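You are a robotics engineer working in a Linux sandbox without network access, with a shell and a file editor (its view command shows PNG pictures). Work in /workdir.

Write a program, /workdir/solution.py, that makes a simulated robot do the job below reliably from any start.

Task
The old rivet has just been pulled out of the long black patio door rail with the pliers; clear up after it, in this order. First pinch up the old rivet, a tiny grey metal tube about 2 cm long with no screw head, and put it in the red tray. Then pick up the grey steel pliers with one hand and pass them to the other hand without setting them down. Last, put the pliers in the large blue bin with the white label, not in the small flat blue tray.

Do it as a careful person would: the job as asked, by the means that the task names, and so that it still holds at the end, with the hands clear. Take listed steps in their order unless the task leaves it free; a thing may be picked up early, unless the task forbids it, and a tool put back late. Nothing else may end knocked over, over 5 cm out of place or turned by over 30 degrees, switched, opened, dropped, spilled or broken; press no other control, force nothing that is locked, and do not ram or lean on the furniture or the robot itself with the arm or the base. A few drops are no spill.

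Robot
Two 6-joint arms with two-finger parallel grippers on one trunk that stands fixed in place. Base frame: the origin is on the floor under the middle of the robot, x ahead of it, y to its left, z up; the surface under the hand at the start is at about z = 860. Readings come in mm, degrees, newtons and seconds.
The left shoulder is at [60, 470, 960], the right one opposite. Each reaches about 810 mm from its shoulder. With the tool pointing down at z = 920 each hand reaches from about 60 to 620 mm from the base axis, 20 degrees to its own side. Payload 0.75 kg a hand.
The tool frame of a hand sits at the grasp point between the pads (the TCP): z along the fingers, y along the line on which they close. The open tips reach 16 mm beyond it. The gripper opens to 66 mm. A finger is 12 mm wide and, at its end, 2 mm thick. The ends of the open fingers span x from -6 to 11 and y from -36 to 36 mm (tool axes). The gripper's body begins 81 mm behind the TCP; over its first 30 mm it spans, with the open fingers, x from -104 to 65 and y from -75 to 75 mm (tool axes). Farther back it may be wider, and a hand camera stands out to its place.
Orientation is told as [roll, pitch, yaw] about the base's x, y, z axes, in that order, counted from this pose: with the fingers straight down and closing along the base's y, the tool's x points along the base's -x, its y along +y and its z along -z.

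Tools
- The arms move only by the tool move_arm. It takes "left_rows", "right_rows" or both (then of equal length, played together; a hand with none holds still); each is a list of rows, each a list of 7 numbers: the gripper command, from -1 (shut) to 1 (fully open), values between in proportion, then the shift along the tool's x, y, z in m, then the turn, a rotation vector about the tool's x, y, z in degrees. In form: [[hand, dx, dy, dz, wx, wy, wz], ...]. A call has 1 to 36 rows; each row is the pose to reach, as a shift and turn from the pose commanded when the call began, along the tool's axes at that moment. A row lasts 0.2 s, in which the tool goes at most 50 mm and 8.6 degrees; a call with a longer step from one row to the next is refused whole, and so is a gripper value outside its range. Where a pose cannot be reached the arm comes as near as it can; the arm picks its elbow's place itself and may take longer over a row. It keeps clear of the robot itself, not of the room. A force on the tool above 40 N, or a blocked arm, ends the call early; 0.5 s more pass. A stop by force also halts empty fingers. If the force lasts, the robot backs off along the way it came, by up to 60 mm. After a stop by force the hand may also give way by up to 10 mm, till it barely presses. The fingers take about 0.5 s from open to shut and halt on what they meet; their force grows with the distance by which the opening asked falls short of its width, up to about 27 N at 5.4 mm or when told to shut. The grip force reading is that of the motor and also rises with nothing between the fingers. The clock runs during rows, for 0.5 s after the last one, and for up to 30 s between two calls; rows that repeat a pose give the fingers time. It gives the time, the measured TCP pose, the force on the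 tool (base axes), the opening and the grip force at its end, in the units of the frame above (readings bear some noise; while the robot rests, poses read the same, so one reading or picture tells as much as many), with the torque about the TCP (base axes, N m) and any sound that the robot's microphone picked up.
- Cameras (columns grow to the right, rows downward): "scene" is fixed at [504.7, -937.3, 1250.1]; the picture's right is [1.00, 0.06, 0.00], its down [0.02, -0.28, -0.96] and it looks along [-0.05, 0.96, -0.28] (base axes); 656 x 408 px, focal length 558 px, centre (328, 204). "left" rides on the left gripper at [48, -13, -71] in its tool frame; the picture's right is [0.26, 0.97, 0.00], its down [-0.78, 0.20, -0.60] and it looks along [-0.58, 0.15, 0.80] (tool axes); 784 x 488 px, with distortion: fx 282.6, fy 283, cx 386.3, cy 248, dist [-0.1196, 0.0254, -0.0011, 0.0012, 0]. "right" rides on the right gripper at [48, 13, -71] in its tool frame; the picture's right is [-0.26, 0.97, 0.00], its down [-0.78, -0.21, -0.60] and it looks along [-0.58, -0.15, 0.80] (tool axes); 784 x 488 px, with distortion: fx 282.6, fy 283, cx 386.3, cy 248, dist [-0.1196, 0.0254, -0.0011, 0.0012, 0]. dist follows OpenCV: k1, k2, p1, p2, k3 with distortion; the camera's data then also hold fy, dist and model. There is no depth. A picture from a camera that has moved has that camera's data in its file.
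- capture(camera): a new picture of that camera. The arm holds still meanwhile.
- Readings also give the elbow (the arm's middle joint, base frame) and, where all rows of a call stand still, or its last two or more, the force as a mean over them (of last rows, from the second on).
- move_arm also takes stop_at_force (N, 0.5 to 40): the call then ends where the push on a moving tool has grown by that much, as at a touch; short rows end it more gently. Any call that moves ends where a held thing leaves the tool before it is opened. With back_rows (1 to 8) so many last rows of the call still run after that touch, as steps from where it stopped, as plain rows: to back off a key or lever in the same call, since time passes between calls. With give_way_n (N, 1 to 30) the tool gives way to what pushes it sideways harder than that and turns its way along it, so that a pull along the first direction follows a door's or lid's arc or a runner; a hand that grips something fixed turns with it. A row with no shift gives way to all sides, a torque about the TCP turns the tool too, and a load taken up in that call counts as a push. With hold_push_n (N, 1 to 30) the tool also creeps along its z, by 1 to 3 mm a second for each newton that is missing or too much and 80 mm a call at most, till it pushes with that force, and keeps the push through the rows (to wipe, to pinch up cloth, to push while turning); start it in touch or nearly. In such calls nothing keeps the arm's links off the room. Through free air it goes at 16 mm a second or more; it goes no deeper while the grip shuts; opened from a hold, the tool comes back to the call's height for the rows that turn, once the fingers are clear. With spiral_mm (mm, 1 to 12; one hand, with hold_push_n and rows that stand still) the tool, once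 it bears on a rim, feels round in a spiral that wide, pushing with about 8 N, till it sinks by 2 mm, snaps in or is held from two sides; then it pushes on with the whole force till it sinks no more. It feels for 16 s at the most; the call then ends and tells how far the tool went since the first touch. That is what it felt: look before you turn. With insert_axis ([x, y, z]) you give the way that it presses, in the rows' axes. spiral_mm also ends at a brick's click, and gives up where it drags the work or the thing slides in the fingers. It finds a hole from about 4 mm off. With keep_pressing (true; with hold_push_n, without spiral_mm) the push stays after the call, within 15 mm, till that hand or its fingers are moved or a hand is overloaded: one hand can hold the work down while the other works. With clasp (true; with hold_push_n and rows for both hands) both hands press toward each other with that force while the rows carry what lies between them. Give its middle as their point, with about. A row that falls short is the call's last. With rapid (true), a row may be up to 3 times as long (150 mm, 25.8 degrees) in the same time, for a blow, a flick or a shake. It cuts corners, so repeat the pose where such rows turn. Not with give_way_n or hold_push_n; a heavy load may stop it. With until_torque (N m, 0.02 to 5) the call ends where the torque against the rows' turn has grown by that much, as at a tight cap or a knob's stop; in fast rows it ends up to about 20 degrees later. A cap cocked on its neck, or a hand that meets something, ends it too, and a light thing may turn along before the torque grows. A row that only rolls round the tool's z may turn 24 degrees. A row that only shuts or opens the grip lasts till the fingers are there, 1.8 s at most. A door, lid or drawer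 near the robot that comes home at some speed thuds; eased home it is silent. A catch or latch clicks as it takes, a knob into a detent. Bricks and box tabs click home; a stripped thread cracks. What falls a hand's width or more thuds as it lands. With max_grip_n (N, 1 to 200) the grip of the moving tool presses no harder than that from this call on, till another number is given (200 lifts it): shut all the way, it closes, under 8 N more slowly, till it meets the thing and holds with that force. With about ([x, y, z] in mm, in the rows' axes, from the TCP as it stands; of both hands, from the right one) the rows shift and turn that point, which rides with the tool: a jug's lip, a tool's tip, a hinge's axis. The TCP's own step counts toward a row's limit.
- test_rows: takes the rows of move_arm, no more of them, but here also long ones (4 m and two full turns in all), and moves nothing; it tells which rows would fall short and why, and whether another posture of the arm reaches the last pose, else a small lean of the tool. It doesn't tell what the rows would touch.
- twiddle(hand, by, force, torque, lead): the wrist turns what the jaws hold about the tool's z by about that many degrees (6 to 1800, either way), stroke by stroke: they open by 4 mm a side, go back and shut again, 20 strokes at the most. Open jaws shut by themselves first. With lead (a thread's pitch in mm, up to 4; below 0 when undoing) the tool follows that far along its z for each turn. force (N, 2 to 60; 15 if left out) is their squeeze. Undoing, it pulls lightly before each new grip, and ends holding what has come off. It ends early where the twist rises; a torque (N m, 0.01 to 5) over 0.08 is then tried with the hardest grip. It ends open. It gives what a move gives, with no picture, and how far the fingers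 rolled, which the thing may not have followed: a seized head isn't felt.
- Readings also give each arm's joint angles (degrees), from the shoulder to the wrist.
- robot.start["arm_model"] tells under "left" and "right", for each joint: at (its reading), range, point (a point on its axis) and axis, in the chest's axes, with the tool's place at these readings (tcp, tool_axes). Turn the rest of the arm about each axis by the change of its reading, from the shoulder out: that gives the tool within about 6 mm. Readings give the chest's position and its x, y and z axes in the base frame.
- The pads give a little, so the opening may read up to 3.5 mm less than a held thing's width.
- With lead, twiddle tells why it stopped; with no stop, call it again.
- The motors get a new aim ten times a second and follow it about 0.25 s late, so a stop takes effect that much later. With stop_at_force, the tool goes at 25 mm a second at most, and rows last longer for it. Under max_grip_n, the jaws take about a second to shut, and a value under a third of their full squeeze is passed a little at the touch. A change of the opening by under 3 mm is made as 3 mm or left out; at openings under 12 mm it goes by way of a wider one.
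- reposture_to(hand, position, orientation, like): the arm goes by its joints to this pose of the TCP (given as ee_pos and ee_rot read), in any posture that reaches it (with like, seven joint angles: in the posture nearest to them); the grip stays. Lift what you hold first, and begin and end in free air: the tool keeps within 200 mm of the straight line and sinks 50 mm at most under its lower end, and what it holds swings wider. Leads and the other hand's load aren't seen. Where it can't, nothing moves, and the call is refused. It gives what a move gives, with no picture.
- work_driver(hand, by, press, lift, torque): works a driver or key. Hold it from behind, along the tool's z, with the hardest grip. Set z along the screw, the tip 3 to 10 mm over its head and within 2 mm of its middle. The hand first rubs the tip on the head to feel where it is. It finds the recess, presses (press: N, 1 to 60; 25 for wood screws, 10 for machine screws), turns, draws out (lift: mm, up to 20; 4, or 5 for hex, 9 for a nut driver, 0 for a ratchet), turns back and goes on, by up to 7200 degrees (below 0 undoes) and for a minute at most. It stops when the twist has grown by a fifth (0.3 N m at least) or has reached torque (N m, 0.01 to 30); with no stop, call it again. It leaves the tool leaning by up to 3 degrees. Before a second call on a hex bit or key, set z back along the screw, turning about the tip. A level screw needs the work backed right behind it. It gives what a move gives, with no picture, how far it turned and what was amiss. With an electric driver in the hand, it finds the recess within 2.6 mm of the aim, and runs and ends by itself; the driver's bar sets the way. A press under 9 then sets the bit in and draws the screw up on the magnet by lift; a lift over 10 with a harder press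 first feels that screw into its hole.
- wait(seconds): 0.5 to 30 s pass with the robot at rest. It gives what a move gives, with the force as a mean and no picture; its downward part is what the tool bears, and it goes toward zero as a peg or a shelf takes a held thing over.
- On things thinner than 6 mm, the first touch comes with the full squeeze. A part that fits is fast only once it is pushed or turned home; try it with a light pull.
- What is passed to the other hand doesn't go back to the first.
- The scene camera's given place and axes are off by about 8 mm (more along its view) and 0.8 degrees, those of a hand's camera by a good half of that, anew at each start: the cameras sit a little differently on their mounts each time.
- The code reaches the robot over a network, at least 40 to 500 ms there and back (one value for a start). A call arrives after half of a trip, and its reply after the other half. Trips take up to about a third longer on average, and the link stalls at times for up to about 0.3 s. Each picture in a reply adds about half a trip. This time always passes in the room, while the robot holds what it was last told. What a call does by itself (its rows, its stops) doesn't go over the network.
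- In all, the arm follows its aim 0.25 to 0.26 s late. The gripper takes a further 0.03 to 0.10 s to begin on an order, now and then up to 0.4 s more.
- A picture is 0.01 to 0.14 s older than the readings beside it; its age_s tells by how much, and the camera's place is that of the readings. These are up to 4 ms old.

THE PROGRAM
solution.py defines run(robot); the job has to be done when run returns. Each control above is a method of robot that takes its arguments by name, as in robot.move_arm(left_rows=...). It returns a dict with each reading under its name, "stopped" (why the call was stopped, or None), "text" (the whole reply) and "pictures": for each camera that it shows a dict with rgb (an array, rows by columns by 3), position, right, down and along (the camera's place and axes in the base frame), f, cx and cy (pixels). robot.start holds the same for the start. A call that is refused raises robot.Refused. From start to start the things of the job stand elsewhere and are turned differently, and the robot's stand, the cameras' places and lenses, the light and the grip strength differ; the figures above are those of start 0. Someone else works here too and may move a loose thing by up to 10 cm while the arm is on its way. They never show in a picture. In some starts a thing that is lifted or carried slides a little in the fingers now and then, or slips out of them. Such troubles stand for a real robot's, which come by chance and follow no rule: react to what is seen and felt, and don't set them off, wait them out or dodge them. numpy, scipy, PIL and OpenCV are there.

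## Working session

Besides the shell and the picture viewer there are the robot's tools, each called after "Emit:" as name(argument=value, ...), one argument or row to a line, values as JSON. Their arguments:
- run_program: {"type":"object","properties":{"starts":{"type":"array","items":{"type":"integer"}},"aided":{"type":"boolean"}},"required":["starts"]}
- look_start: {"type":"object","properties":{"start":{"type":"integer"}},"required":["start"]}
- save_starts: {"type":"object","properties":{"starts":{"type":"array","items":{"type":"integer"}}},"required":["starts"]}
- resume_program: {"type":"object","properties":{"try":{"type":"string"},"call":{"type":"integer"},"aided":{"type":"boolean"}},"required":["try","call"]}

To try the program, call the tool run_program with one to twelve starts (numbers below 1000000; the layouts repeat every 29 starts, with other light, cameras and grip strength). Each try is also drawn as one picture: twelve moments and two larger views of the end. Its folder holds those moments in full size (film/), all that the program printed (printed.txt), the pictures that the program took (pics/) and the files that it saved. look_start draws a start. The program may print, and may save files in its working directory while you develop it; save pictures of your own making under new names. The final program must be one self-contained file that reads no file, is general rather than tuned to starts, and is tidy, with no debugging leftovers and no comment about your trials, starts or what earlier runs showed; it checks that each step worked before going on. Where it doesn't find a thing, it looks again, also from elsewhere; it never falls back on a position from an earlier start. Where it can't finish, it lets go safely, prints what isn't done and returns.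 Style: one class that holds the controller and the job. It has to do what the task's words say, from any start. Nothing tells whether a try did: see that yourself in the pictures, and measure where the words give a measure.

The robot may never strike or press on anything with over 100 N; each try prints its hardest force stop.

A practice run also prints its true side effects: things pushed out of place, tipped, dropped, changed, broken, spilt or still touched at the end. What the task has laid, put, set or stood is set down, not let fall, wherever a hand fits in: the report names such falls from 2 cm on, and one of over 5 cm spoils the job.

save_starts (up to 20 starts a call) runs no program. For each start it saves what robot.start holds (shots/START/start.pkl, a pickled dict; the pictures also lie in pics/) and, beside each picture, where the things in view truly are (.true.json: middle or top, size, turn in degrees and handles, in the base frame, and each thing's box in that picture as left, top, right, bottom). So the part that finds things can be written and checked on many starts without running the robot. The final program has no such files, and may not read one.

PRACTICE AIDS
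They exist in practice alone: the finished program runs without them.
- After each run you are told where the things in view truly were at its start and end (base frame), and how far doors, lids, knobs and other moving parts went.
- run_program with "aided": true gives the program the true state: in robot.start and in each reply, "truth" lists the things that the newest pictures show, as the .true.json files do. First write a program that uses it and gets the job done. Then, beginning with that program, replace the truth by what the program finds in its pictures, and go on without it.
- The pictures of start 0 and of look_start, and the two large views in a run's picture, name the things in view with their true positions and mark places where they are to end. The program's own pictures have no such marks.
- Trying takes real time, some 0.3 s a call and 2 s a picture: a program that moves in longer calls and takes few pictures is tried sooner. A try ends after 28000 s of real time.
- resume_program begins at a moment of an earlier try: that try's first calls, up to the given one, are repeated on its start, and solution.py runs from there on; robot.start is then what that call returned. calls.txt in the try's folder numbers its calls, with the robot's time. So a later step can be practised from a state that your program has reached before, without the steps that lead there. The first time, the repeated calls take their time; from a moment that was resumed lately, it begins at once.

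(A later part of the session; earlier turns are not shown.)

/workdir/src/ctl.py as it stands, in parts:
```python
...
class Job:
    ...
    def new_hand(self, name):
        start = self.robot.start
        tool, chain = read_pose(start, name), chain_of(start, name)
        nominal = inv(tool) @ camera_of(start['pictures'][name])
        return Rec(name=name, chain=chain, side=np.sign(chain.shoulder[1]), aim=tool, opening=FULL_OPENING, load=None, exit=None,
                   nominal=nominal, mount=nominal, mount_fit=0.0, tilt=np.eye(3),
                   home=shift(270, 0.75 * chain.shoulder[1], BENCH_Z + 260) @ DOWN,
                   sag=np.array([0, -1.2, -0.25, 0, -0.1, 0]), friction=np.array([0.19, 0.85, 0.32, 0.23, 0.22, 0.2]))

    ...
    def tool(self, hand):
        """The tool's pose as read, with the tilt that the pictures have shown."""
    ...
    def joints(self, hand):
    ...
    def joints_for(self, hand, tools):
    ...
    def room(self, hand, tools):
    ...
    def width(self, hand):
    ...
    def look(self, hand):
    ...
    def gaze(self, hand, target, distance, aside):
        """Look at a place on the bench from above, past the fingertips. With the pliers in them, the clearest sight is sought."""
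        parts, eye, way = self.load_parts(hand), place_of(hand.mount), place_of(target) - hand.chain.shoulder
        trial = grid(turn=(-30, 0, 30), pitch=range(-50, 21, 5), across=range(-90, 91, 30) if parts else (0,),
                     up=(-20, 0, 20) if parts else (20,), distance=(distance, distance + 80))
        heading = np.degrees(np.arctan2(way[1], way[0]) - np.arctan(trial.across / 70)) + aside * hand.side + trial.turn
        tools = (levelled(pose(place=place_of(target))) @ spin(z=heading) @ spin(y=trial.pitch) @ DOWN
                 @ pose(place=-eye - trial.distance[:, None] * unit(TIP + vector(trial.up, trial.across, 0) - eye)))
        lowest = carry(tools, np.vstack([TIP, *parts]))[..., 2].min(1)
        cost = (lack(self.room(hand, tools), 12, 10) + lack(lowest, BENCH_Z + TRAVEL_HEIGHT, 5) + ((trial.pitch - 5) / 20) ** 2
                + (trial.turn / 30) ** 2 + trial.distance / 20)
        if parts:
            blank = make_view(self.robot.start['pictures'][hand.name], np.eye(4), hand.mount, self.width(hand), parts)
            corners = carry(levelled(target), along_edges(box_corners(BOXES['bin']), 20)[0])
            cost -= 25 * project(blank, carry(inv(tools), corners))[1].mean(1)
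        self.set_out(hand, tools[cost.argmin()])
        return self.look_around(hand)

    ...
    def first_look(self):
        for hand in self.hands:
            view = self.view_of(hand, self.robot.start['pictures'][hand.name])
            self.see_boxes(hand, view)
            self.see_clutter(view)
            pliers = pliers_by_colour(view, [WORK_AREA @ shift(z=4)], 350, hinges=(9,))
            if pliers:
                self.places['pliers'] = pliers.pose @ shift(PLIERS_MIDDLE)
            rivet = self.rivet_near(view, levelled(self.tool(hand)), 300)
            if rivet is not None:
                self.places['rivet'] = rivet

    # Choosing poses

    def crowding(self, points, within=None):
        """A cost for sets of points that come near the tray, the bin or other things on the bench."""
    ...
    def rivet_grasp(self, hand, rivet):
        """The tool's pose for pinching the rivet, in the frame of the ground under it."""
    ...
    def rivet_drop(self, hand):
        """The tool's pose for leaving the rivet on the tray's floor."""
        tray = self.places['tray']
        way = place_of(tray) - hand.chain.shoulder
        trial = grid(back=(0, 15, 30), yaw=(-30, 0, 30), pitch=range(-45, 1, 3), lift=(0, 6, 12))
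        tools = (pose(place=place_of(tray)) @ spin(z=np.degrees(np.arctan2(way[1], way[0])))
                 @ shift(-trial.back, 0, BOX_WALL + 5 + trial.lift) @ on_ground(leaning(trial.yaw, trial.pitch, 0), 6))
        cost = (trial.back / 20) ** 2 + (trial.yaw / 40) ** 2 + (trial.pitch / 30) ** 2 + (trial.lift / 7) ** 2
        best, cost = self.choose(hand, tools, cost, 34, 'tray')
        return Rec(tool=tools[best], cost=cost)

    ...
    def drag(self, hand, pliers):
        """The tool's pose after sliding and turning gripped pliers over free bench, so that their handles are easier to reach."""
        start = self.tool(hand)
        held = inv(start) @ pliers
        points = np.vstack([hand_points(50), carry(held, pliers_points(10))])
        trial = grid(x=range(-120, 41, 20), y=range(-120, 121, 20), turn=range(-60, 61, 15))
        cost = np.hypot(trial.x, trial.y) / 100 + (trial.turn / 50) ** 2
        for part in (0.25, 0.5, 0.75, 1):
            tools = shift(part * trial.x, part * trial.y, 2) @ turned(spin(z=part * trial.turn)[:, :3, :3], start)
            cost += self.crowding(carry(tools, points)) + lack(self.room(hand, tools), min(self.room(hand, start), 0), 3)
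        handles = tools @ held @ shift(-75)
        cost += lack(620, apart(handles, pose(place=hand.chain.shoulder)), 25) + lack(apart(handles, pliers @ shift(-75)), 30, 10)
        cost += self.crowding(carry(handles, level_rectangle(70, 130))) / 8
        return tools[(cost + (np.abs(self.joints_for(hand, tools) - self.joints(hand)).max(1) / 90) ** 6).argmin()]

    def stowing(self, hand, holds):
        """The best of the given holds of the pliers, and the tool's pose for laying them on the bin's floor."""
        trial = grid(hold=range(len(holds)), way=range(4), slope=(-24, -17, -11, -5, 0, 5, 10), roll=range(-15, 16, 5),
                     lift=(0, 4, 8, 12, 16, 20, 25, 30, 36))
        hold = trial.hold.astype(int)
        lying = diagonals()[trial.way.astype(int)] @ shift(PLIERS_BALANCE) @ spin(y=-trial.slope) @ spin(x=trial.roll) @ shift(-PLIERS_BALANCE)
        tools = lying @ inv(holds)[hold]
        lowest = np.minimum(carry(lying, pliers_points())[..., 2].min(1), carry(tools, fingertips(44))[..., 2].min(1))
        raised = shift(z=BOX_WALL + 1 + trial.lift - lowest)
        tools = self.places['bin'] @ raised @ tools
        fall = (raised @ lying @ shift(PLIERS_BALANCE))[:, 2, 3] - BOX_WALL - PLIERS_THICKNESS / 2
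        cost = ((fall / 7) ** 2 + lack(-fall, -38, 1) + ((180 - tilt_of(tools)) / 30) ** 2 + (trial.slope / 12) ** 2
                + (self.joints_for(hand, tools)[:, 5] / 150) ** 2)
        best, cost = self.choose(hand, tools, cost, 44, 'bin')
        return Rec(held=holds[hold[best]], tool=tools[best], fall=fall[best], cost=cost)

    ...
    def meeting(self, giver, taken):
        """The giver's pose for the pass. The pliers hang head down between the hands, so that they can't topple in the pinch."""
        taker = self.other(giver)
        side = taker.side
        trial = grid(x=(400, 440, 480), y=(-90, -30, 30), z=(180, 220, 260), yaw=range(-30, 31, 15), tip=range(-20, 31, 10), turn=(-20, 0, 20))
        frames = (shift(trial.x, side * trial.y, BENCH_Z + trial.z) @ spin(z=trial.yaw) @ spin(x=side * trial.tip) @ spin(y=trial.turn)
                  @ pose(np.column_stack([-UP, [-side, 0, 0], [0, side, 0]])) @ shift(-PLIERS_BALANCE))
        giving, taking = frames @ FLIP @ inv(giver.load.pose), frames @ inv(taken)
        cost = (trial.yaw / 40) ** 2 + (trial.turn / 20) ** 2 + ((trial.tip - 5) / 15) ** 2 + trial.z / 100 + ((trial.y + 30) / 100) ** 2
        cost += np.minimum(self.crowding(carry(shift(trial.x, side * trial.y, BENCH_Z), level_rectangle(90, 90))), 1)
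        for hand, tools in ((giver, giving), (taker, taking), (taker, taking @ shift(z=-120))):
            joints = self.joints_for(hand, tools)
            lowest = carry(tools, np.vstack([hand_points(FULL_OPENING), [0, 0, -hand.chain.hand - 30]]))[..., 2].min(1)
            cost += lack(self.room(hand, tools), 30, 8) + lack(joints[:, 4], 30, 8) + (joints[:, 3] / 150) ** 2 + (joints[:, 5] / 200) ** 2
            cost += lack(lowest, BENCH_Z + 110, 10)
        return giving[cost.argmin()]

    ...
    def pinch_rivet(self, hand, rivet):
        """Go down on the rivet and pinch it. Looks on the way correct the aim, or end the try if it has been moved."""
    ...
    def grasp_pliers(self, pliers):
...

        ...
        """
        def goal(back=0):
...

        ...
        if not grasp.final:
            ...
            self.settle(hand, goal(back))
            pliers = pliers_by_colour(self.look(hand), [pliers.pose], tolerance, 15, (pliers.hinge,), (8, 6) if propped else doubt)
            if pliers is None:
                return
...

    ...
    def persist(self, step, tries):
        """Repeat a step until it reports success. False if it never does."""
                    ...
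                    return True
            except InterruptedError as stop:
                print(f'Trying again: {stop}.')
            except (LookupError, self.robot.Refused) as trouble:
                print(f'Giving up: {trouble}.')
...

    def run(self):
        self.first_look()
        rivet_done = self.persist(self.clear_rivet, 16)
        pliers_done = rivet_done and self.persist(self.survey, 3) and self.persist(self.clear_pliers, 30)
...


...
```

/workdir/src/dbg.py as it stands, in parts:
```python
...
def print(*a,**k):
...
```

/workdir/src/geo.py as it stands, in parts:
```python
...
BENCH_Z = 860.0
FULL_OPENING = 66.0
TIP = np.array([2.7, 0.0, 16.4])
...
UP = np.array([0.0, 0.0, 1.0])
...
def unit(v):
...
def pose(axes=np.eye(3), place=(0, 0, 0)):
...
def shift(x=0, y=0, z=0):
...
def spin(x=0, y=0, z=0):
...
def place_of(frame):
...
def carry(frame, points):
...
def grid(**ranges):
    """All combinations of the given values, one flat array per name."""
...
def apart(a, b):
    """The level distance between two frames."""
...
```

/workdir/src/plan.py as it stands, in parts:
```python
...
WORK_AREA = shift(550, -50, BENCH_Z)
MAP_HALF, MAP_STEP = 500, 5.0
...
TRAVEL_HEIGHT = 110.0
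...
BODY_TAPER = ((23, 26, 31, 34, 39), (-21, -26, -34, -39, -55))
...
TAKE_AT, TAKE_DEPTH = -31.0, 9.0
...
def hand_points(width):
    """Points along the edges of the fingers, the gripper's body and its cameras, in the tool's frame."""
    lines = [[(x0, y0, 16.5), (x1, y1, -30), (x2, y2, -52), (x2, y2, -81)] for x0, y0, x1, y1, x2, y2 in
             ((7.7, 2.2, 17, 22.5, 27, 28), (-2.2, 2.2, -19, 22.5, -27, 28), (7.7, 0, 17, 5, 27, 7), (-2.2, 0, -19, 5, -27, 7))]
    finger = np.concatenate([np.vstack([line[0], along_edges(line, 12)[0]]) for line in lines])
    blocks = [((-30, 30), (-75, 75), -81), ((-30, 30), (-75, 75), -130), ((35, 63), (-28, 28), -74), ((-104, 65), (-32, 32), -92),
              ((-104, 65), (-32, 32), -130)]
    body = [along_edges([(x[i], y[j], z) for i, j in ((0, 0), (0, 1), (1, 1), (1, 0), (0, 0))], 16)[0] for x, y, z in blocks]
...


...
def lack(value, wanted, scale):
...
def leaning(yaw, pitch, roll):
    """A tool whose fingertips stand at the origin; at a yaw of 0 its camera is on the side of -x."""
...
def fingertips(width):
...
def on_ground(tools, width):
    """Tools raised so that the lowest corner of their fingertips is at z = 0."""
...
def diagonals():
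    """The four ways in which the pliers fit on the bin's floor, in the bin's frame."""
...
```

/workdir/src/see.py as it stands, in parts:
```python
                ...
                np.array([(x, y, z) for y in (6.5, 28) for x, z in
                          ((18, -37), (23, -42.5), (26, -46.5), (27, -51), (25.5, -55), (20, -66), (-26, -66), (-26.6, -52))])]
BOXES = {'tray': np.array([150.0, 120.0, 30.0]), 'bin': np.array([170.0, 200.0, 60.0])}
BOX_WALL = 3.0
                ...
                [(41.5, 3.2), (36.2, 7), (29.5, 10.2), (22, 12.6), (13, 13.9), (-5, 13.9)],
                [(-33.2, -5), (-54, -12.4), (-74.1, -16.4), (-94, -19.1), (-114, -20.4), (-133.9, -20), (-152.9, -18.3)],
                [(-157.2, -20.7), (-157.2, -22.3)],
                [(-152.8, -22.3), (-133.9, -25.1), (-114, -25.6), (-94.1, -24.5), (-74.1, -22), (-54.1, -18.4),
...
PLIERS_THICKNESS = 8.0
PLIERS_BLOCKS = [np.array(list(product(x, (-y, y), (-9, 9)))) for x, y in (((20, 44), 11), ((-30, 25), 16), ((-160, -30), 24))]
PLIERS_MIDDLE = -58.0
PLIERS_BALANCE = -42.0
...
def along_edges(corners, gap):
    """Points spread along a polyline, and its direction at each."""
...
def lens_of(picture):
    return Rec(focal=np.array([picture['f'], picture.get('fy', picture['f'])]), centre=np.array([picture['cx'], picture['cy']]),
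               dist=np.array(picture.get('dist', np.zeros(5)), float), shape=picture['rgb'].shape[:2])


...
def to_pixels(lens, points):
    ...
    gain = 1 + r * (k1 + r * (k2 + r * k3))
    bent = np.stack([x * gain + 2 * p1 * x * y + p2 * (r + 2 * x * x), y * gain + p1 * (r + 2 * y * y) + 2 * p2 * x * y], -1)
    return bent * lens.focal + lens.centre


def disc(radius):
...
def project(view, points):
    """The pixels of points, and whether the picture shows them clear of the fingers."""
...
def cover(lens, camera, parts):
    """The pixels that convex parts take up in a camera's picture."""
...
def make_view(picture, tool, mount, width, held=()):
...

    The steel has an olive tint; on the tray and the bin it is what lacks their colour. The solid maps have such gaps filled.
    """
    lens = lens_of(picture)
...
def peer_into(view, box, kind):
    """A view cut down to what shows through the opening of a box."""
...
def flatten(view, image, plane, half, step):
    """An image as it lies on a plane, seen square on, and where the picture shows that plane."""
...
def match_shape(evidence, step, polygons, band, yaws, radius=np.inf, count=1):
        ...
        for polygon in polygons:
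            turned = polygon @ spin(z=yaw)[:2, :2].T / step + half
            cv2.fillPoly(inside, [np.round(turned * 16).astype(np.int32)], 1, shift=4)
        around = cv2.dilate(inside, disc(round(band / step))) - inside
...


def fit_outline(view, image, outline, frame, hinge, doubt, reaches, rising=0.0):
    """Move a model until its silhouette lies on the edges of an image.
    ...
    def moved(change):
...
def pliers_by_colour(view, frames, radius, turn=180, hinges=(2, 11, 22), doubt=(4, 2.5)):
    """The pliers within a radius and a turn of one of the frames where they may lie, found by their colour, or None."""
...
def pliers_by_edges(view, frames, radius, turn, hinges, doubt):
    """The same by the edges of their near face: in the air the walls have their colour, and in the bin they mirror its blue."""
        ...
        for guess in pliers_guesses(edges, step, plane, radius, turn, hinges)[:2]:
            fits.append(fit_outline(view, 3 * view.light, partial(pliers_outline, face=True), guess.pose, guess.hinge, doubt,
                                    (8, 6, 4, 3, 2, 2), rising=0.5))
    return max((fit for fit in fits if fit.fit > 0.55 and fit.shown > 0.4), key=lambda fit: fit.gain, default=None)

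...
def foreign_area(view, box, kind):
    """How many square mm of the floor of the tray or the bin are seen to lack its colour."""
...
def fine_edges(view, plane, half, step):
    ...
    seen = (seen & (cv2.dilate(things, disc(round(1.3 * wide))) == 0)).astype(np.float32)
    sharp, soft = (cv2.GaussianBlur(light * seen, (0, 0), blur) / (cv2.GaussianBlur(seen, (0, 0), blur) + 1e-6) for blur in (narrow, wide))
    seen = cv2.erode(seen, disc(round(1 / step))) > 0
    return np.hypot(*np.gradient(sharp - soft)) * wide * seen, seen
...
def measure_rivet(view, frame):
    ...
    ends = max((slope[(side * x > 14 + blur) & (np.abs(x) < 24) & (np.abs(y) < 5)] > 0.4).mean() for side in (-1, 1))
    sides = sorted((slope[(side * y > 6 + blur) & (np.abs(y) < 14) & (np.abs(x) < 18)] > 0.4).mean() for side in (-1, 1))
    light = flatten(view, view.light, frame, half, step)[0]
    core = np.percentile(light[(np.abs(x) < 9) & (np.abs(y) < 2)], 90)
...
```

```bash
cd /workdir/src && cat > tidy1.py <<'EOF'
R={'geo':{
69:'''    place = place_of(frame) if frame.ndim == 2 else place_of(frame)[:, None]
    return points @ np.swapaxes(frame[..., :3, :3], -1, -2) + place''',
113:'''    wrist = chain.shoulder + chain.upper * upper[..., 2] + chain.fore * fore[..., 2]
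    return pose(tool, wrist + chain.hand * tool[..., 2])''',
},'see':{
10:'''                          ((18, -37), (23, -42.5), (26, -46.5), (27, -51), (25.5, -55), (20, -66), (-26, -66),
                           (-26.6, -52))])]''',
18:'''                [(-33.2, -5), (-54, -12.4), (-74.1, -16.4), (-94, -19.1), (-114, -20.4), (-133.9, -20),
                 (-152.9, -18.3)],''',
25:'''PLIERS_BLOCKS = [np.array(list(product(x, (-y, y), (-9, 9))))
                 for x, y in (((20, 44), 11), ((-30, 25), 16), ((-160, -30), 24))]''',
62:'''    """The silhouette of the pliers or the rim of their near face, and how it moves as the hinge opens by a degree."""''',
(89,90):'''    return Rec(focal=np.array([picture['f'], picture.get('fy', picture['f'])]),
               centre=np.array([picture['cx'], picture['cy']]),
               dist=np.array(picture.get('dist', np.zeros(5)), float), shape=picture['rgb'].shape[:2])''',
103:'''    bent = np.stack([x * gain + 2 * p1 * x * y + p2 * (r + 2 * x * x),
                     y * gain + p1 * (r + 2 * y * y) + 2 * p2 * x * y], -1)''',
144:'''    The steel has an olive tint; on the tray and the bin it is what lacks their colour.
    The solid maps have such gaps filled.''',
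168:'''    clutter = ((shade < 0.45) | (vivid > 0.25)) & (boxes < 0.3)
    view.clutter = cv2.morphologyEx(clutter.astype(np.float32), cv2.MORPH_CLOSE, disc(4))''',
175:'''    opening = cover(view.lens, view.camera, [carry(box, rim)])
    return Rec(**{**vars(view), 'hidden': np.maximum(view.hidden, 1 - opening)})''',
179:'''    """Along each normal, where the image falls most steeply, and by how much. A rise counts by the given share."""''',
242:'''    """The best places for a shape on a map of edge_ways, or on one of 1 (fits), -1 (doesn't) and 0 (unknown)."""''',
284:'''        outward = project(view, carry(now, points + 0.1 * unit(out)))[0] - pixels
        normals *= np.sign((outward * normals).sum(1))[:, None]''',
310:'''    low, low_seen = flatten(view, image, plane @ shift(z=4), radius + 150, step)
    high, high_seen = flatten(view, image, plane @ shift(z=size[2]), radius + 150, step)''',
315:'''        if score > 0.2:
            starts += [(plane @ spot @ shift(x, y), 1) for x, y in ((0, 0), (12, 0), (-12, 0), (0, 12), (0, -12))]''',
316:'''    outline = partial(box_outline, size)
    fits = [(fit_outline(view, image, outline, start, 0, doubt, (20, 12, 8, 4, 2)), bias) for start, bias in starts]''',
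347:'''    """The same by their near face's edges: in the air the walls have their colour; in the bin they mirror its blue."""''',
(354,355):'''            fits.append(fit_outline(view, 3 * view.light, partial(pliers_outline, face=True), guess.pose, guess.hinge,
                                    doubt, (8, 6, 4, 3, 2, 2), rising=0.5))''',
381:'''    sharp, soft = (cv2.GaussianBlur(light * seen, (0, 0), blur) / (cv2.GaussianBlur(seen, (0, 0), blur) + 1e-6)
                   for blur in (narrow, wide))''',
387:'''    """The ground under the likeliest small bar on the bare bench near a plane's origin; None below the least score."""''',
394:'''    ranked = [(bar.flaws - score / 2, bar.pose) for score, bar in bars if bar]
    _, rivet = min(ranked, key=lambda pair: pair[0], default=(0, None))''',
399:'''    """Centre a frame on the sharp edges of a small bar; None unless it is bright, alone and of the rivet's size."""''',
420:'''    sides = sorted((slope[(side * y > 6 + blur) & (np.abs(y) < 14) & (np.abs(x) < 18)] > 0.4).mean()
                   for side in (-1, 1))''',
},'plan':{
(26,27):'''    lines = [[(x0, y0, 16.5), (x1, y1, -30), (x2, y2, -52), (x2, y2, -81)] for x0, y0, x1, y1, x2, y2 in
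             ((7.7, 2.2, 17, 22.5, 27, 28), (-2.2, 2.2, -19, 22.5, -27, 28),
              (7.7, 0, 17, 5, 27, 7), (-2.2, 0, -19, 5, -27, 7))]''',
(29,30):'''    blocks = [((-30, 30), (-75, 75), -81), ((-30, 30), (-75, 75), -130), ((35, 63), (-28, 28), -74),
              ((-104, 65), (-32, 32), -92), ((-104, 65), (-32, 32), -130)]''',
31:'''    ring = ((0, 0), (0, 1), (1, 1), (1, 0), (0, 0))
    body = [along_edges([(x[i], y[j], z) for i, j in ring], 16)[0] for x, y, z in blocks]''',
},'ctl':{
(23,24):'''        return Rec(name=name, chain=chain, side=np.sign(chain.shoulder[1]), aim=tool, opening=FULL_OPENING,
                   load=None, exit=None, nominal=nominal, mount=nominal, mount_fit=0.0, tilt=np.eye(3),''',
54:'''        has_pliers = hand.load and hand.load.kind == 'pliers'
        return [carry(hand.load.pose, part) for part in PLIERS_BLOCKS] if has_pliers else []''',
157:'''        """Bring the fingertips down at a pose, then lower the arm until they bear lightly on what is there."""''',
192:'''            middle = PLIERS_MIDDLE if hand.load.kind == 'pliers' else 0
            self.places[hand.load.kind] = self.tool(hand) @ hand.load.pose @ shift(middle)''',
218:'''        """Update the places of the tray and the bin; returns the kinds seen. Less will do of the one below the hand."""''',
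229:'''        low, low_seen = flatten(view, view.clutter, WORK_AREA @ shift(z=10), MAP_HALF, MAP_STEP)
        high, high_seen = flatten(view, view.clutter, WORK_AREA @ shift(z=35), MAP_HALF, MAP_STEP)''',
240:'''        """Look at a place on the bench past the fingertips. With the pliers in them, the clearest sight is sought."""''',
(248,249):'''        cost = (lack(self.room(hand, tools), 12, 10) + lack(lowest, BENCH_Z + TRAVEL_HEIGHT, 5)
                + ((trial.pitch - 5) / 20) ** 2 + (trial.turn / 30) ** 2 + trial.distance / 20)''',
276:'''        box = self.places.get(kind)
        return box is not None and (np.abs(place_of(inv(box) @ frame)[:2]) < BOXES[kind][:2] / 2).all()''',
307:'''        """The index and the cost of the best of some tool poses. Poses that were tried before count for less."""''',
315:'''        body_height = placed[:, points[:, 2] < -70, 2].min(1)
        cost = cost[short] + self.crowding(placed, within) + lack(body_height, BENCH_Z + 35, 5)''',
(349,350):'''            cost = ((trial.roll / (12 if any(sides) else 3)) ** 2 + (trial.pitch / 25) ** 2 + trial.yaw / 300
                    + ((trial.x - xs[0]) / 25) ** 2 + (self.joints_for(hand, tools)[:, 5] / 250) ** 2
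                    + 6 * (kind != wanted))''',
352:'''                holds = inv(lines @ grasps)[trial.roll == 0]
                stowing = np.array([self.stowing(hand, held[None]).cost for held in holds])''',
(355,357):'''            square = on_ground(leaning(trial.yaw[best], trial.pitch[best], 0), opening)
            held = inv(lines[best] @ shift(z=-PLIERS_THICKNESS / 2) @ square)
            options.append(Rec(final=kind == wanted, x=trial.x[best], side=trial.side[best], tool=grasps[best],
                               held=held, opening=opening, cost=cost))''',
361:'''        """The tool's pose after sliding and turning gripped pliers over free bench, to bring their handles in reach."""''',
369:'''            cost += self.crowding(carry(tools, points))
            cost += lack(self.room(hand, tools), min(self.room(hand, start), 0), 3)''',
371:'''        cost += lack(620, apart(handles, pose(place=hand.chain.shoulder)), 25)
        cost += lack(apart(handles, pliers @ shift(-75)), 30, 10)''',
380:'''        lying = (diagonals()[trial.way.astype(int)] @ shift(PLIERS_BALANCE) @ spin(y=-trial.slope) @ spin(x=trial.roll)
                 @ shift(-PLIERS_BALANCE))''',
395:'''        """The giver's pose for the pass. The pliers hang head down, so that they can't topple in the pinch."""''',
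(398,400):'''        trial = grid(x=(400, 440, 480), y=(-90, -30, 30), z=(180, 220, 260), yaw=range(-30, 31, 15),
                     tip=range(-20, 31, 10), turn=(-20, 0, 20))
        hanging = pose(np.column_stack([-UP, [-side, 0, 0], [0, side, 0]])) @ shift(-PLIERS_BALANCE)
        frames = (shift(trial.x, side * trial.y, BENCH_Z + trial.z) @ spin(z=trial.yaw) @ spin(x=side * trial.tip)
                  @ spin(y=trial.turn) @ hanging)''',
402:'''        cost = ((trial.yaw / 40) ** 2 + (trial.turn / 20) ** 2 + ((trial.tip - 5) / 15) ** 2 + trial.z / 100
                + ((trial.y + 30) / 100) ** 2)''',
(407,408):'''            cost += lack(self.room(hand, tools), 30, 8) + lack(lowest, BENCH_Z + 110, 10)
            cost += lack(joints[:, 4], 30, 8) + (joints[:, 3] / 150) ** 2 + (joints[:, 5] / 200) ** 2''',
423:'''        """Carry a small load at the height of its goal, so that it can't fall far. False if that way is blocked."""''',
(434,436):'''        """Lower the load into a box in stages, looking at the box from each. A low carry goes straight to the last.

        If the box doesn't show from there, the hand looks from farther back; found in its old place, it counts as seen.''',
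474:'''        """The ground under the rivet near a spot, or None. A mark that many pinches came to nothing at doesn't count."""''',
481:'''            if 'rivet' in self.carried and 'tray' in view.boxes:
                if foreign_area(view, self.places['tray'], 'tray') > 30:
                    return self.places['tray']''',
482:None,
519:'''        hand = min(self.hands, key=lambda hand: self.rivet_grasp(hand, rivet).cost + self.rivet_drop(hand).cost)
        self.pinch_rivet(hand, rivet)''',
525:'''        """The pliers in a view: on the bench or, once they have been carried, in the bin or propped up on something."""''',
530:'''            within = peer_into(view, self.places['bin'], 'bin')
            found.append(pliers_by_edges(within, floors, 50, 180, (0, 10, 22), (6, 6)))''',
533:'''        likely = [pliers for pliers in found if pliers and pliers.fit > 0.62]
        return max(likely, key=lambda pliers: pliers.gain, default=None)''',
536:'''        """Where the pliers lie. If their shape can't be made out once they were left in the bin, steel in it will do."""''',
557:'''        """Go down on the pliers and grip them. Looks on the way correct the aim, or end the try if they were moved.''',
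574:'''            pliers = pliers_by_colour(self.look(hand), [pliers.pose], tolerance, 15, (pliers.hinge,),
                                      (8, 6) if propped else doubt)''',
597:'''        If they can't be seen or gripped, they are laid down for a new start; only then is the way in tried unseen.''',
634:'''        pinch = place_of(inv(hand.load.pose) @ shift(*TIP) @ shift(z=-TAKE_DEPTH))
        along = np.interp(self.width(hand), *BODY_TAPER) - pinch[0]''',
(696,697):'''        steps = {'put the rivet in the red tray': rivet_done, 'pass the pliers to the other hand': self.receiver,
                 'put the pliers in the blue bin': pliers_done, 'take the hands clear': clear}
        for step, done in steps.items():''',
}}
for f,m in R.items():
    L=open(f+'_v7.py').read().split('\n')
    for k in sorted(m,key=lambda k:-(k if isinstance(k,int) else k[0])):
        a,b=(k,k) if isinstance(k,int) else k
        L[a-1:b]=[] if m[k] is None else m[k].split('\n')
    s='\n'.join(L)
    if f=='see':
        s=s.replace("turned = polygon @","placed = polygon @").replace("np.round(turned * 16)","np.round(placed * 16)")
    if f=='ctl':
        s=s.replace("tool=tools[best], fall=fall[best], cost","tool=tools[best], cost")
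        s=s.replace('''            except InterruptedError as stop:
                print(f'Trying again: {stop}.')
            except (LookupError, self.robot.Refused) as trouble:''','''            except (InterruptedError, ValueError, cv2.error, self.robot.Refused) as stop:
                print(f'Trying again: {stop}.')
            except LookupError as trouble:''').replace("        self.first_look()\n","        self.persist(self.first_look, 1)\n")
        s=s.replace("""                self.places['rivet'] = rivet

    # Choosing""","""                self.places['rivet'] = rivet
        return True

    # Choosing""")
    open(f+'.py','w').write(s.rstrip('\n')+'\n')
EOF
python3 tidy1.py && cat > build.py <<'EOF'
import sys,re
parts=[''.join(l for l in open('/workdir/src/'+f) if not re.match(r'from (geo|see|ctl|plan) import',l)).strip('\n') for f in sys.argv[1:]]
open('/workdir/solution.py','w').write('\n\n\n'.join(parts)+'\n')
EOF
awk 'length>120{print FILENAME":"FNR": "length" "$0}' geo.py see.py plan.py ctl.py; python3 - <<'EOF'
import ast,difflib
for f in ('geo','see','plan','ctl'):
    def norm(p):
        t=ast.parse(open(p).read())
        for n in ast.walk(t):
            if isinstance(n,(ast.FunctionDef,ast.ClassDef,ast.Module)) and ast.get_docstring(n): n.body=n.body[1:]
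        return ast.unparse(t).split('\n')
    d=[l for l in difflib.unified_diff(norm(f+'_v7.py'),norm(f+'.py'),n=0,lineterm='') if l[0] in '+-']
    print(f,sum(l[0]=='-' for l in d),sum(l[0]=='+' for l in d))
    if f=='ctl': print('\n'.join(l[0]+l[1:].strip()[:60] for l in d))
EOF
```

```text
ctl.py:489: 121         """The ground under the rivet near a spot, or None. A mark that many pinches came to nothing at doesn't count."""
ctl.py:555: 121         """Where the pliers lie. If their shape can't be made out once they were left in the bin, steel in it will do."""
geo 3 5
see 10 17
plan 2 3
ctl 26 43
---
+++
-return [carry(hand.load.pose, part) for part in PLIERS_BLOCK
+has_pliers = hand.load and hand.load.kind == 'pliers'
+return [carry(hand.load.pose, part) for part in PLIERS_BLOCK
-self.places[hand.load.kind] = self.tool(hand) @ hand.load.po
+middle = PLIERS_MIDDLE if hand.load.kind == 'pliers' else 0
+self.places[hand.load.kind] = self.tool(hand) @ hand.load.po
-(low, low_seen), (high, high_seen) = (flatten(view, view.clu
+low, low_seen = flatten(view, view.clutter, WORK_AREA @ shif
+high, high_seen = flatten(view, view.clutter, WORK_AREA @ sh
-return kind in self.places and (np.abs(place_of(inv(self.pla
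+box = self.places.get(kind)
+return box is not None and (np.abs(place_of(inv(box) @ frame
+return True
-cost = cost[short] + self.crowding(placed, within) + lack(pl
+body_height = placed[:, points[:, 2] < -70, 2].min(1)
+cost = cost[short] + self.crowding(placed, within) + lack(bo
-cost = (trial.roll / (12 if any(sides) else 3)) ** 2 + (tria
+cost = (trial.roll / (12 if any(sides) else 3)) ** 2 + (tria
-stowing = np.array([self.stowing(hand, held[None]).cost for 
+holds = inv(lines @ grasps)[trial.roll == 0]
+stowing = np.array([self.stowing(hand, held[None]).cost for 
-square = lines[best] @ shift(z=-PLIERS_THICKNESS / 2) @ on_g
-options.append(Rec(final=kind == wanted, x=trial.x[best], si
+square = on_ground(leaning(trial.yaw[best], trial.pitch[best
+held = inv(lines[best] @ shift(z=-PLIERS_THICKNESS / 2) @ sq
+options.append(Rec(final=kind == wanted, x=trial.x[best], si
-cost += self.crowding(carry(tools, points)) + lack(self.room
+cost += self.crowding(carry(tools, points))
+cost += lack(self.room(hand, tools), min(self.room(hand, sta
-cost += lack(620, apart(handles, pose(place=hand.chain.shoul
+cost += lack(620, apart(handles, pose(place=hand.chain.shoul
+cost += lack(apart(handles, pliers @ shift(-75)), 30, 10)
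-return Rec(held=holds[hold[best]], tool=tools[best], fall=fa
+return Rec(held=holds[hold[best]], tool=tools[best], cost=co
-frames = shift(trial.x, side * trial.y, BENCH_Z + trial.z) @
+hanging = pose(np.column_stack([-UP, [-side, 0, 0], [0, side
+frames = shift(trial.x, side * trial.y, BENCH_Z + trial.z) @
-cost += lack(self.room(hand, tools), 30, 8) + lack(joints[:,
-cost += lack(lowest, BENCH_Z + 110, 10)
+cost += lack(self.room(hand, tools), 30, 8) + lack(lowest, B
+cost += lack(joints[:, 4], 30, 8) + (joints[:, 3] / 150) ** 
-if 'rivet' in self.carried and 'tray' in view.boxes and (for
-return self.places['tray']
+if 'rivet' in self.carried and 'tray' in view.boxes:
+if foreign_area(view, self.places['tray'], 'tray') > 30:
+return self.places['tray']
-self.pinch_rivet(min(self.hands, key=lambda hand: self.rivet
+hand = min(self.hands, key=lambda hand: self.rivet_grasp(han
+self.pinch_rivet(hand, rivet)
-found.append(pliers_by_edges(peer_into(view, self.places['bi
+within = peer_into(view, self.places['bin'], 'bin')
+found.append(pliers_by_edges(within, floors, 50, 180, (0, 10
-return max((pliers for pliers in found if pliers and pliers.
+likely = [pliers for pliers in found if pliers and pliers.fi
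+return max(likely, key=lambda pliers: pliers.gain, default=N
-along = np.interp(self.width(hand), *BODY_TAPER) - place_of(
+pinch = place_of(inv(hand.load.pose) @ shift(*TIP) @ shift(z
+along = np.interp(self.width(hand), *BODY_TAPER) - pinch[0]
-except InterruptedError as stop:
+except (InterruptedError, ValueError, cv2.error, self.robot.
-except (LookupError, self.robot.Refused) as trouble:
+except LookupError as trouble:
-self.first_look()
+self.persist(self.first_look, 1)
-for done, step in ((rivet_done, 'put the rivet in the red tr
+steps = {'put the rivet in the red tray': rivet_done, 'pass 
+for step, done in steps.items():
```

```bash
cd /workdir/src && python3 - <<'EOF'
s=open('ctl.py').read()
s=s.replace("A mark that many pinches came to nothing at doesn't count.","A mark where many pinches came to nothing doesn't count.")
s=s.replace("If their shape can't be made out once they were left in the bin, steel in it will do.","Once they were left in the bin, steel in it will do if their shape is unclear.")
open('ctl.py','w').write(s)
EOF
awk 'length>120' ctl.py; sed -i "s/^FAULT=.*/FAULT='taker'/" fault.py && python3 build.py geo.py see.py plan.py ctl.py dbg.py fault.py && python3 t39.py 8,15,5,8 19
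```

```text
8  | [ 666. -201.] -158 r x-36 s0 c8.7 cr0.0 q6 4>82 (0.2s) | [ 591. -173.] 142 r x-76 s1 c2.2 cr0.6
19  | [ 649. -127.] -154 r x-10 s0 c8.6 cr0.0 q6 8>69 (0.2s) | [ 528. -106.] 176 r x-76 s1 c1.4 cr0.0
```

Emit:
run_program(
  starts=[0,2,7,13,22],
  aided=true,
)

```text
start 0: the program ran to its end; ended at 200 s after 76 calls; force stops 0; side effects: pliers was dropped, not set down; slip-joint pliers was let fall 16 cm into its place; picture: runs/023_start0/film.png
truly, at the start (base frame, mm): old hollow rivet middle [370.0, -30.0, 862.0], turned -90.0 degrees; red scrap tray middle [428.0, -235.0, 875.0], turned 95.0 degrees; slip-joint pliers middle [610.0, -294.0, 866.0], turned -165.0 degrees; blue roller bin middle [510.0, -7.0, 890.0], turned 151.0 degrees; old slotted screw middle [379.0, 154.0, 898.0], turned 0.0 degrees; worn door roller middle [369.0, 192.0, 896.0], turned -91.0 degrees; worn wheel at the rail's vice end middle [359.0, 213.0, 897.0], turned to 0.0 degrees (shut 0.0, open 360.0); driver chuck middle [353.0, -328.0, 885.0], turned to -0.0 degrees (shut 0.0, open 360.0); torque collar middle [352.0, -356.0, 885.0], turned to 80.0 degrees (shut 0.0, open 240.0); direction switch middle [319.0, -406.0, 885.0], slid to 14.0 (shut 0.0, open 14.0); driver trigger middle [389.0, -394.0, 885.0], slid to -0.0 (shut 0.0, open 8.0); cordless driver middle [399.0, -420.0, 885.0], turned 86.0 degrees; deck board offcut middle [388.0, 334.0, 872.0], turned -90.0 degrees; orange front battery latch middle [493.0, -398.0, 885.0], turned to -0.0 degrees (shut 0.0, open 7.0); orange-latched battery middle [483.0, -426.0, 885.0], turned 86.0 degrees
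truly, at the end (base frame, mm): old hollow rivet middle [429.0, -236.0, 866.0], turned -60.0 degrees; red scrap tray middle [428.0, -235.0, 875.0], turned 95.0 degrees; slip-joint pliers middle [496.0, -17.0, 869.0], turned 105.0 degrees; blue roller bin middle [510.0, -8.0, 890.0], turned 151.0 degrees; direction switch middle [319.0, -406.0, 885.0], slid to 14.0 (shut 0.0, open 14.0); torque collar middle [352.0, -356.0, 885.0], turned to 80.0 degrees (shut 0.0, open 240.0); driver chuck middle [353.0, -328.0, 885.0], turned to -0.0 degrees (shut 0.0, open 360.0); cordless driver middle [399.0, -420.0, 885.0], turned 86.0 degrees; driver trigger middle [389.0, -394.0, 885.0], slid to -0.0 (shut 0.0, open 8.0); deck board offcut middle [388.0, 334.0, 872.0], turned -90.0 degrees; patio door rail middle [379.0, 570.0, 898.0], turned -90.0 degrees; orange front battery latch middle [493.0, -398.0, 885.0], turned to -0.0 degrees (shut 0.0, open 7.0); orange-latched battery middle [483.0, -426.0, 885.0], turned 86.0 degrees
truly, parts that move: worn wheel at the rail's vice end turns from 0 (shut) to 360 (open) degrees: 0 at the start, 0 to 0 on the way, 0 at the end; driver chuck turns from 0 (shut) to 360 (open) degrees: -0 at the start, -0 to -0 on the way, -0 at the end; torque collar turns from 0 (shut) to 240 (open) degrees: 80 at the start, 80 to 80 on the way, 80 at the end; direction switch slides from 0 (shut) to 14 (open) mm: 14 at the start, 14 to 14 on the way, 14 at the end; driver trigger slides from 0 (shut) to 8 (open) mm: -0 at the start, -0 to -0 on the way, -0 at the end; orange front battery latch turns from 0 (shut) to 7 (open) degrees: -0 at the start, -0 to -0 on the way, -0 at the end; nylon roller wheel turns from 0 (shut) to 360 (open) degrees: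 -0 at the start, -0 to -0 on the way, -0 at the end; pliers handle turns from 0 (shut) to 26 (open) degrees: 11 at the start, -0 to 26 on the way, -0 at the end
Trying again: the pliers slipped out of the left hand.
Done: put the rivet in the red tray
Done: pass the pliers to the other hand
Done: put the pliers in the blue bin
Done: take the hands clear

start 2: the program ran to its end; ended at 554 s after 168 calls; force stops 0; side effects: pliers on the floor; scrap tray was pushed out of place; picture: runs/023_start2/film.png
truly, at the start (base frame, mm): old hollow rivet middle [370.0, -30.0, 862.0], turned -90.0 degrees; red scrap tray middle [399.0, -164.0, 875.0], turned 132.0 degrees; slip-joint pliers middle [605.0, -193.0, 866.0], turned 68.0 degrees; blue roller bin middle [543.0, 74.0, 890.0], turned -9.0 degrees; old slotted screw middle [379.0, 154.0, 898.0], turned 0.0 degrees; worn door roller middle [369.0, 192.0, 896.0], turned -91.0 degrees; worn wheel at the rail's vice end middle [359.0, 213.0, 897.0], turned to 0.0 degrees (shut 0.0, open 360.0); driver chuck middle [353.0, -329.0, 885.0], turned to -0.0 degrees (shut 0.0, open 360.0); torque collar middle [351.0, -356.0, 885.0], turned to 80.0 degrees (shut 0.0, open 240.0); direction switch middle [319.0, -406.0, 885.0], slid to 14.0 (shut 0.0, open 14.0); deck board offcut middle [388.0, 334.0, 872.0], turned -90.0 degrees; driver trigger middle [389.0, -394.0, 885.0], slid to -0.0 (shut 0.0, open 8.0); cordless driver middle [399.0, -420.0, 885.0], turned 86.0 degrees; pliers handle middle [587.0, -173.0, 864.0], turned to 11.0 degrees (shut 0.0, open 26.0); orange front battery latch middle [493.0, -398.0, 885.0], turned to -0.0 degrees (shut 0.0, open 7.0); orange-latched battery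 middle [483.0, -426.0, 885.0], turned 86.0 degrees
truly, at the end (base frame, mm): old hollow rivet middle [341.0, -248.0, 866.0], turned -84.0 degrees; red scrap tray middle [361.0, -253.0, 875.0], turned 90.0 degrees; blue roller bin middle [543.0, 74.0, 890.0], turned -9.0 degrees; driver chuck middle [304.0, -352.0, 885.0], turned to 0.0 degrees (shut 0.0, open 360.0); torque collar middle [314.0, -378.0, 885.0], turned to 80.0 degrees (shut 0.0, open 240.0); direction switch middle [307.0, -436.0, 885.0], slid to 14.0 (shut 0.0, open 14.0); driver trigger middle [364.0, -396.0, 885.0], slid to -0.0 (shut 0.0, open 8.0); cordless driver middle [384.0, -415.0, 885.0], turned 112.0 degrees; worn wheel at the rail's vice end middle [359.0, 213.0, 897.0], turned to 0.0 degrees (shut 0.0, open 360.0); orange front battery latch middle [459.0, -354.0, 885.0], turned to -0.0 degrees (shut 0.0, open 7.0); orange-latched battery middle [463.0, -384.0, 885.0], turned 112.0 degrees; patio door rail middle [379.0, 570.0, 898.0], turned -90.0 degrees
truly, parts that move: worn wheel at the rail's vice end turns from 0 (shut) to 360 (open) degrees: 0 at the start, 0 to 0 on the way, 0 at the end; driver chuck turns from 0 (shut) to 360 (open) degrees: -0 at the start, -0 to -0 on the way, 0 at the end; torque collar turns from 0 (shut) to 240 (open) degrees: 80 at the start, 80 to 80 on the way, 80 at the end; direction switch slides from 0 (shut) to 14 (open) mm: 14 at the start, 14 to 14 on the way, 14 at the end; driver trigger slides from 0 (shut) to 8 (open) mm: -0 at the start, -0 to -0 on the way, -0 at the end; pliers handle turns from 0 (shut) to 26 (open) degrees: 11 at the start, -0 to 26 on the way, -0 at the end; orange front battery latch turns from 0 (shut) to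 7 (open) degrees: -0 at the start, -0 to -0 on the way, -0 at the end; nylon roller wheel turns from 0 (shut) to 360 (open) degrees: -0 at the start, -0 to -0 on the way, -0 at the end
Trying again: the pliers slipped out of the left hand.
Trying again: the pliers slipped out of the left hand.
Giving up: the pliers were not found.
Done: put the rivet in the red tray
Done: pass the pliers to the other hand
Not done: put the pliers in the blue bin
Done: take the hands clear

start 7: the program ran to its end; ended at 349 s after 125 calls; force stops 0; side effects: none; picture: runs/023_start7/film.png
truly, at the start (base frame, mm): old hollow rivet middle [420.0, -80.0, 862.0], turned -90.0 degrees; red scrap tray middle [544.0, -230.0, 875.0], turned -85.0 degrees; slip-joint pliers middle [619.0, -357.0, 866.0], turned 9.0 degrees; blue roller bin middle [580.0, 0.0, 890.0], turned -90.0 degrees; old slotted screw middle [429.0, 104.0, 898.0], turned 0.0 degrees; worn door roller middle [419.0, 142.0, 896.0], turned -91.0 degrees; worn wheel at the rail's vice end middle [409.0, 163.0, 897.0], turned to 0.0 degrees (shut 0.0, open 360.0); driver chuck middle [403.0, -378.0, 885.0], turned to -0.0 degrees (shut 0.0, open 360.0); torque collar middle [402.0, -406.0, 885.0], turned to 80.0 degrees (shut 0.0, open 240.0); direction switch middle [369.0, -456.0, 885.0], slid to 14.0 (shut 0.0, open 14.0); driver trigger middle [439.0, -444.0, 885.0], slid to -0.0 (shut 0.0, open 8.0); deck board offcut middle [438.0, 284.0, 872.0], turned -90.0 degrees; cordless driver middle [449.0, -470.0, 885.0], turned 86.0 degrees; pliers handle middle [628.0, -332.0, 864.0], turned to 11.0 degrees (shut 0.0, open 26.0); orange-latched battery middle [533.0, -476.0, 885.0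], turned 86.0 degrees
truly, at the end (base frame, mm): old hollow rivet middle [550.0, -230.0, 866.0], turned -69.0 degrees; red scrap tray middle [551.0, -230.0, 875.0], turned -89.0 degrees; slip-joint pliers middle [606.0, -6.0, 880.0], turned 138.0 degrees; blue roller bin middle [583.0, -1.0, 890.0], turned -89.0 degrees; driver chuck middle [403.0, -378.0, 885.0], turned to -0.0 degrees (shut 0.0, open 360.0); torque collar middle [402.0, -406.0, 885.0], turned to 80.0 degrees (shut 0.0, open 240.0); direction switch middle [369.0, -456.0, 885.0], slid to 14.0 (shut 0.0, open 14.0); driver trigger middle [439.0, -444.0, 885.0], slid to -0.0 (shut 0.0, open 8.0); cordless driver middle [449.0, -470.0, 885.0], turned 86.0 degrees; deck board offcut middle [438.0, 284.0, 872.0], turned -90.0 degrees; patio door rail middle [429.0, 520.0, 898.0], turned -90.0 degrees; orange front battery latch middle [543.0, -448.0, 885.0], turned to -0.0 degrees (shut 0.0, open 7.0); old slotted screw middle [429.0, 104.0, 898.0], turned 0.0 degrees; orange-latched battery middle [533.0, -476.0, 885.0], turned 86.0 degrees; orange rear battery latch middle [539.0, -504.0, 885.0], turned to -0.0 degrees (shut 0.0, open 7.0)
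truly, parts that move: worn wheel at the rail's vice end turns from 0 (shut) to 360 (open) degrees: 0 at the start, 0 to 0 on the way, 0 at the end; driver chuck turns from 0 (shut) to 360 (open) degrees: -0 at the start, -0 to -0 on the way, -0 at the end; torque collar turns from 0 (shut) to 240 (open) degrees: 80 at the start, 80 to 80 on the way, 80 at the end; direction switch slides from 0 (shut) to 14 (open) mm: 14 at the start, 14 to 14 on the way, 14 at the end; driver trigger slides from 0 (shut) to 8 (open) mm: -0 at the start, -0 to -0 on the way, -0 at the end; pliers handle turns from 0 (shut) to 26 (open) degrees: 11 at the start, -0 to 11.2 on the way, 4.3 at the end; nylon roller wheel turns from 0 (shut) to 360 (open) degrees: -0 at the start, -0 to -0 on the way, -0 at the end; orange front battery latch turns from 0 (shut) to 7 (open) degrees: -0 at the start, -0 to -0 on the way, -0 at the end
Trying again: the pliers slipped out of the left hand.
Done: put the rivet in the red tray
Done: pass the pliers to the other hand
Done: put the pliers in the blue bin
Done: take the hands clear

start 13: the program ran to its end; ended at 271 s after 100 calls; force stops 0; side effects: none; picture: runs/023_start13/film.png
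truly, at the start (base frame, mm): red scrap tray middle [467.0, -200.0, 875.0], turned -28.0 degrees; slip-joint pliers middle [671.0, -326.0, 866.0], turned 132.0 degrees; blue roller bin middle [578.0, 105.0, 890.0], turned 176.0 degrees; old slotted screw middle [429.0, 154.0, 898.0], turned 0.0 degrees; worn wheel at the rail's vice end middle [409.0, 213.0, 897.0], turned to 0.0 degrees (shut 0.0, open 360.0); worn door roller middle [419.0, 192.0, 896.0], turned -91.0 degrees; driver chuck middle [403.0, -329.0, 885.0], turned to -0.0 degrees (shut 0.0, open 360.0); torque collar middle [401.0, -356.0, 885.0], turned to 80.0 degrees (shut 0.0, open 240.0); deck board offcut middle [438.0, 334.0, 872.0], turned -90.0 degrees; direction switch middle [369.0, -406.0, 885.0], slid to 14.0 (shut 0.0, open 14.0); driver trigger middle [439.0, -394.0, 885.0], slid to -0.0 (shut 0.0, open 8.0); cordless driver middle [449.0, -420.0, 885.0], turned 86.0 degrees
truly, at the end (base frame, mm): old hollow rivet middle [468.0, -211.0, 866.0], turned 126.0 degrees; red scrap tray middle [470.0, -223.0, 875.0], turned -29.0 degrees; slip-joint pliers middle [588.0, 105.0, 870.0], turned 129.0 degrees; blue roller bin middle [584.0, 104.0, 890.0], turned 178.0 degrees; direction switch middle [369.0, -406.0, 885.0], slid to 14.0 (shut 0.0, open 14.0); torque collar middle [401.0, -356.0, 885.0], turned to 80.0 degrees (shut 0.0, open 240.0); driver chuck middle [403.0, -329.0, 885.0], turned to -0.0 degrees (shut 0.0, open 360.0); cordless driver middle [449.0, -420.0, 885.0], turned 86.0 degrees; driver trigger middle [439.0, -394.0, 885.0], slid to -0.0 (shut 0.0, open 8.0); deck board offcut middle [438.0, 334.0, 872.0], turned -90.0 degrees; patio door rail middle [429.0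, 570.0, 898.0], turned -90.0 degrees; orange front battery latch middle [543.0, -398.0, 885.0], turned to -0.0 degrees (shut 0.0, open 7.0); orange-latched battery middle [533.0, -426.0, 885.0], turned 86.0 degrees
truly, parts that move: worn wheel at the rail's vice end turns from 0 (shut) to 360 (open) degrees: 0 at the start, 0 to 0 on the way, 0 at the end; driver chuck turns from 0 (shut) to 360 (open) degrees: -0 at the start, -0 to -0 on the way, -0 at the end; torque collar turns from 0 (shut) to 240 (open) degrees: 80 at the start, 80 to 80 on the way, 80 at the end; direction switch slides from 0 (shut) to 14 (open) mm: 14 at the start, 14 to 14 on the way, 14 at the end; driver trigger slides from 0 (shut) to 8 (open) mm: -0 at the start, -0 to -0 on the way, -0 at the end; orange front battery latch turns from 0 (shut) to 7 (open) degrees: -0 at the start, -0 to -0 on the way, -0 at the end; pliers handle turns from 0 (shut) to 26 (open) degrees: 11 at the start, -0 to 26 on the way, 1.6 at the end; nylon roller wheel turns from 0 (shut) to 360 (open) degrees: -0 at the start, -0 to -0 on the way, -0 at the end
Trying again: the pliers slipped out of the left hand.
Done: put the rivet in the red tray
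Done: pass the pliers to the other hand
Done: put the pliers in the blue bin
Done: take the hands clear

start 22: the program ran to its end; ended at 244 s after 98 calls; force stops 0; side effects: none; picture: runs/023_start22/film.png
truly, at the start (base frame, mm): old hollow rivet middle [370.0, -80.0, 862.0], turned -90.0 degrees; red scrap tray middle [451.0, -180.0, 875.0], turned 177.0 degrees; slip-joint pliers middle [579.0, -377.0, 866.0], turned 112.0 degrees; blue roller bin middle [541.0, 6.0, 890.0], turned 178.0 degrees; old slotted screw middle [379.0, 104.0, 898.0], turned 0.0 degrees; worn door roller middle [369.0, 142.0, 896.0], turned -91.0 degrees; worn wheel at the rail's vice end middle [359.0, 163.0, 897.0], turned to 0.0 degrees (shut 0.0, open 360.0); driver chuck middle [353.0, -378.0, 885.0], turned to -0.0 degrees (shut 0.0, open 360.0); torque collar middle [352.0, -406.0, 885.0], turned to 80.0 degrees (shut 0.0, open 240.0); driver trigger middle [389.0, -444.0, 885.0], slid to -0.0 (shut 0.0, open 8.0); direction switch middle [319.0, -456.0, 885.0], slid to 14.0 (shut 0.0, open 14.0); cordless driver middle [399.0, -470.0, 885.0], turned 86.0 degrees; orange front battery latch middle [493.0, -448.0, 885.0], turned to -0.0 degrees (shut 0.0, open 7.0); pliers handle middle [553.0, -375.0, 864.0], turned to 11.0 degrees (shut 0.0, open 26.0); deck board offcut middle [388.0, 284.0, 872.0], turned -90.0 degrees; orange-latched battery middle [483.0, -476.0, 885.0], turned 86.0 degrees
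truly, at the end (base frame, mm): old hollow rivet middle [450.0, -190.0, 866.0], turned -52.0 degrees; red scrap tray middle [451.0, -190.0, 875.0], turned -177.0 degrees; slip-joint pliers middle [533.0, 6.0, 869.0], turned 124.0 degrees; blue roller bin middle [542.0, 6.0, 890.0], turned 178.0 degrees; driver chuck middle [353.0, -378.0, 885.0], turned to -0.0 degrees (shut 0.0, open 360.0); torque collar middle [352.0, -406.0, 885.0], turned to 80.0 degrees (shut 0.0, open 240.0); direction switch middle [319.0, -456.0, 885.0], slid to 14.0 (shut 0.0, open 14.0); driver trigger middle [389.0, -444.0, 885.0], slid to -0.0 (shut 0.0, open 8.0); cordless driver middle [399.0, -470.0, 885.0], turned 86.0 degrees; deck board offcut middle [388.0, 284.0, 872.0], turned -90.0 degrees; patio door rail middle [379.0, 520.0, 898.0], turned -90.0 degrees; orange front battery latch middle [493.0, -448.0, 885.0], turned to -0.0 degrees (shut 0.0, open 7.0); orange-latched battery middle [483.0, -476.0, 885.0], turned 86.0 degrees
truly, parts that move: worn wheel at the rail's vice end turns from 0 (shut) to 360 (open) degrees: 0 at the start, 0 to 0 on the way, 0 at the end; driver chuck turns from 0 (shut) to 360 (open) degrees: -0 at the start, -0 to -0 on the way, -0 at the end; torque collar turns from 0 (shut) to 240 (open) degrees: 80 at the start, 80 to 80 on the way, 80 at the end; driver trigger slides from 0 (shut) to 8 (open) mm: -0 at the start, -0 to -0 on the way, -0 at the end; direction switch slides from 0 (shut) to 14 (open) mm: 14 at the start, 14 to 14 on the way, 14 at the end; orange front battery latch turns from 0 (shut) to 7 (open) degrees: -0 at the start, -0 to -0 on the way, -0 at the end; pliers handle turns from 0 (shut) to 26 (open) degrees: 11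 at the start, -0 to 26 on the way, -0 at the end; nylon roller wheel turns from 0 (shut) to 360 (open) degrees: -0 at the start, -0 to -0 on the way, -0 at the end
Trying again: the pliers slipped out of the left hand.
Done: put the rivet in the red tray
Done: pass the pliers to the other hand
Done: put the pliers in the blue bin
Done: take the hands clear
```

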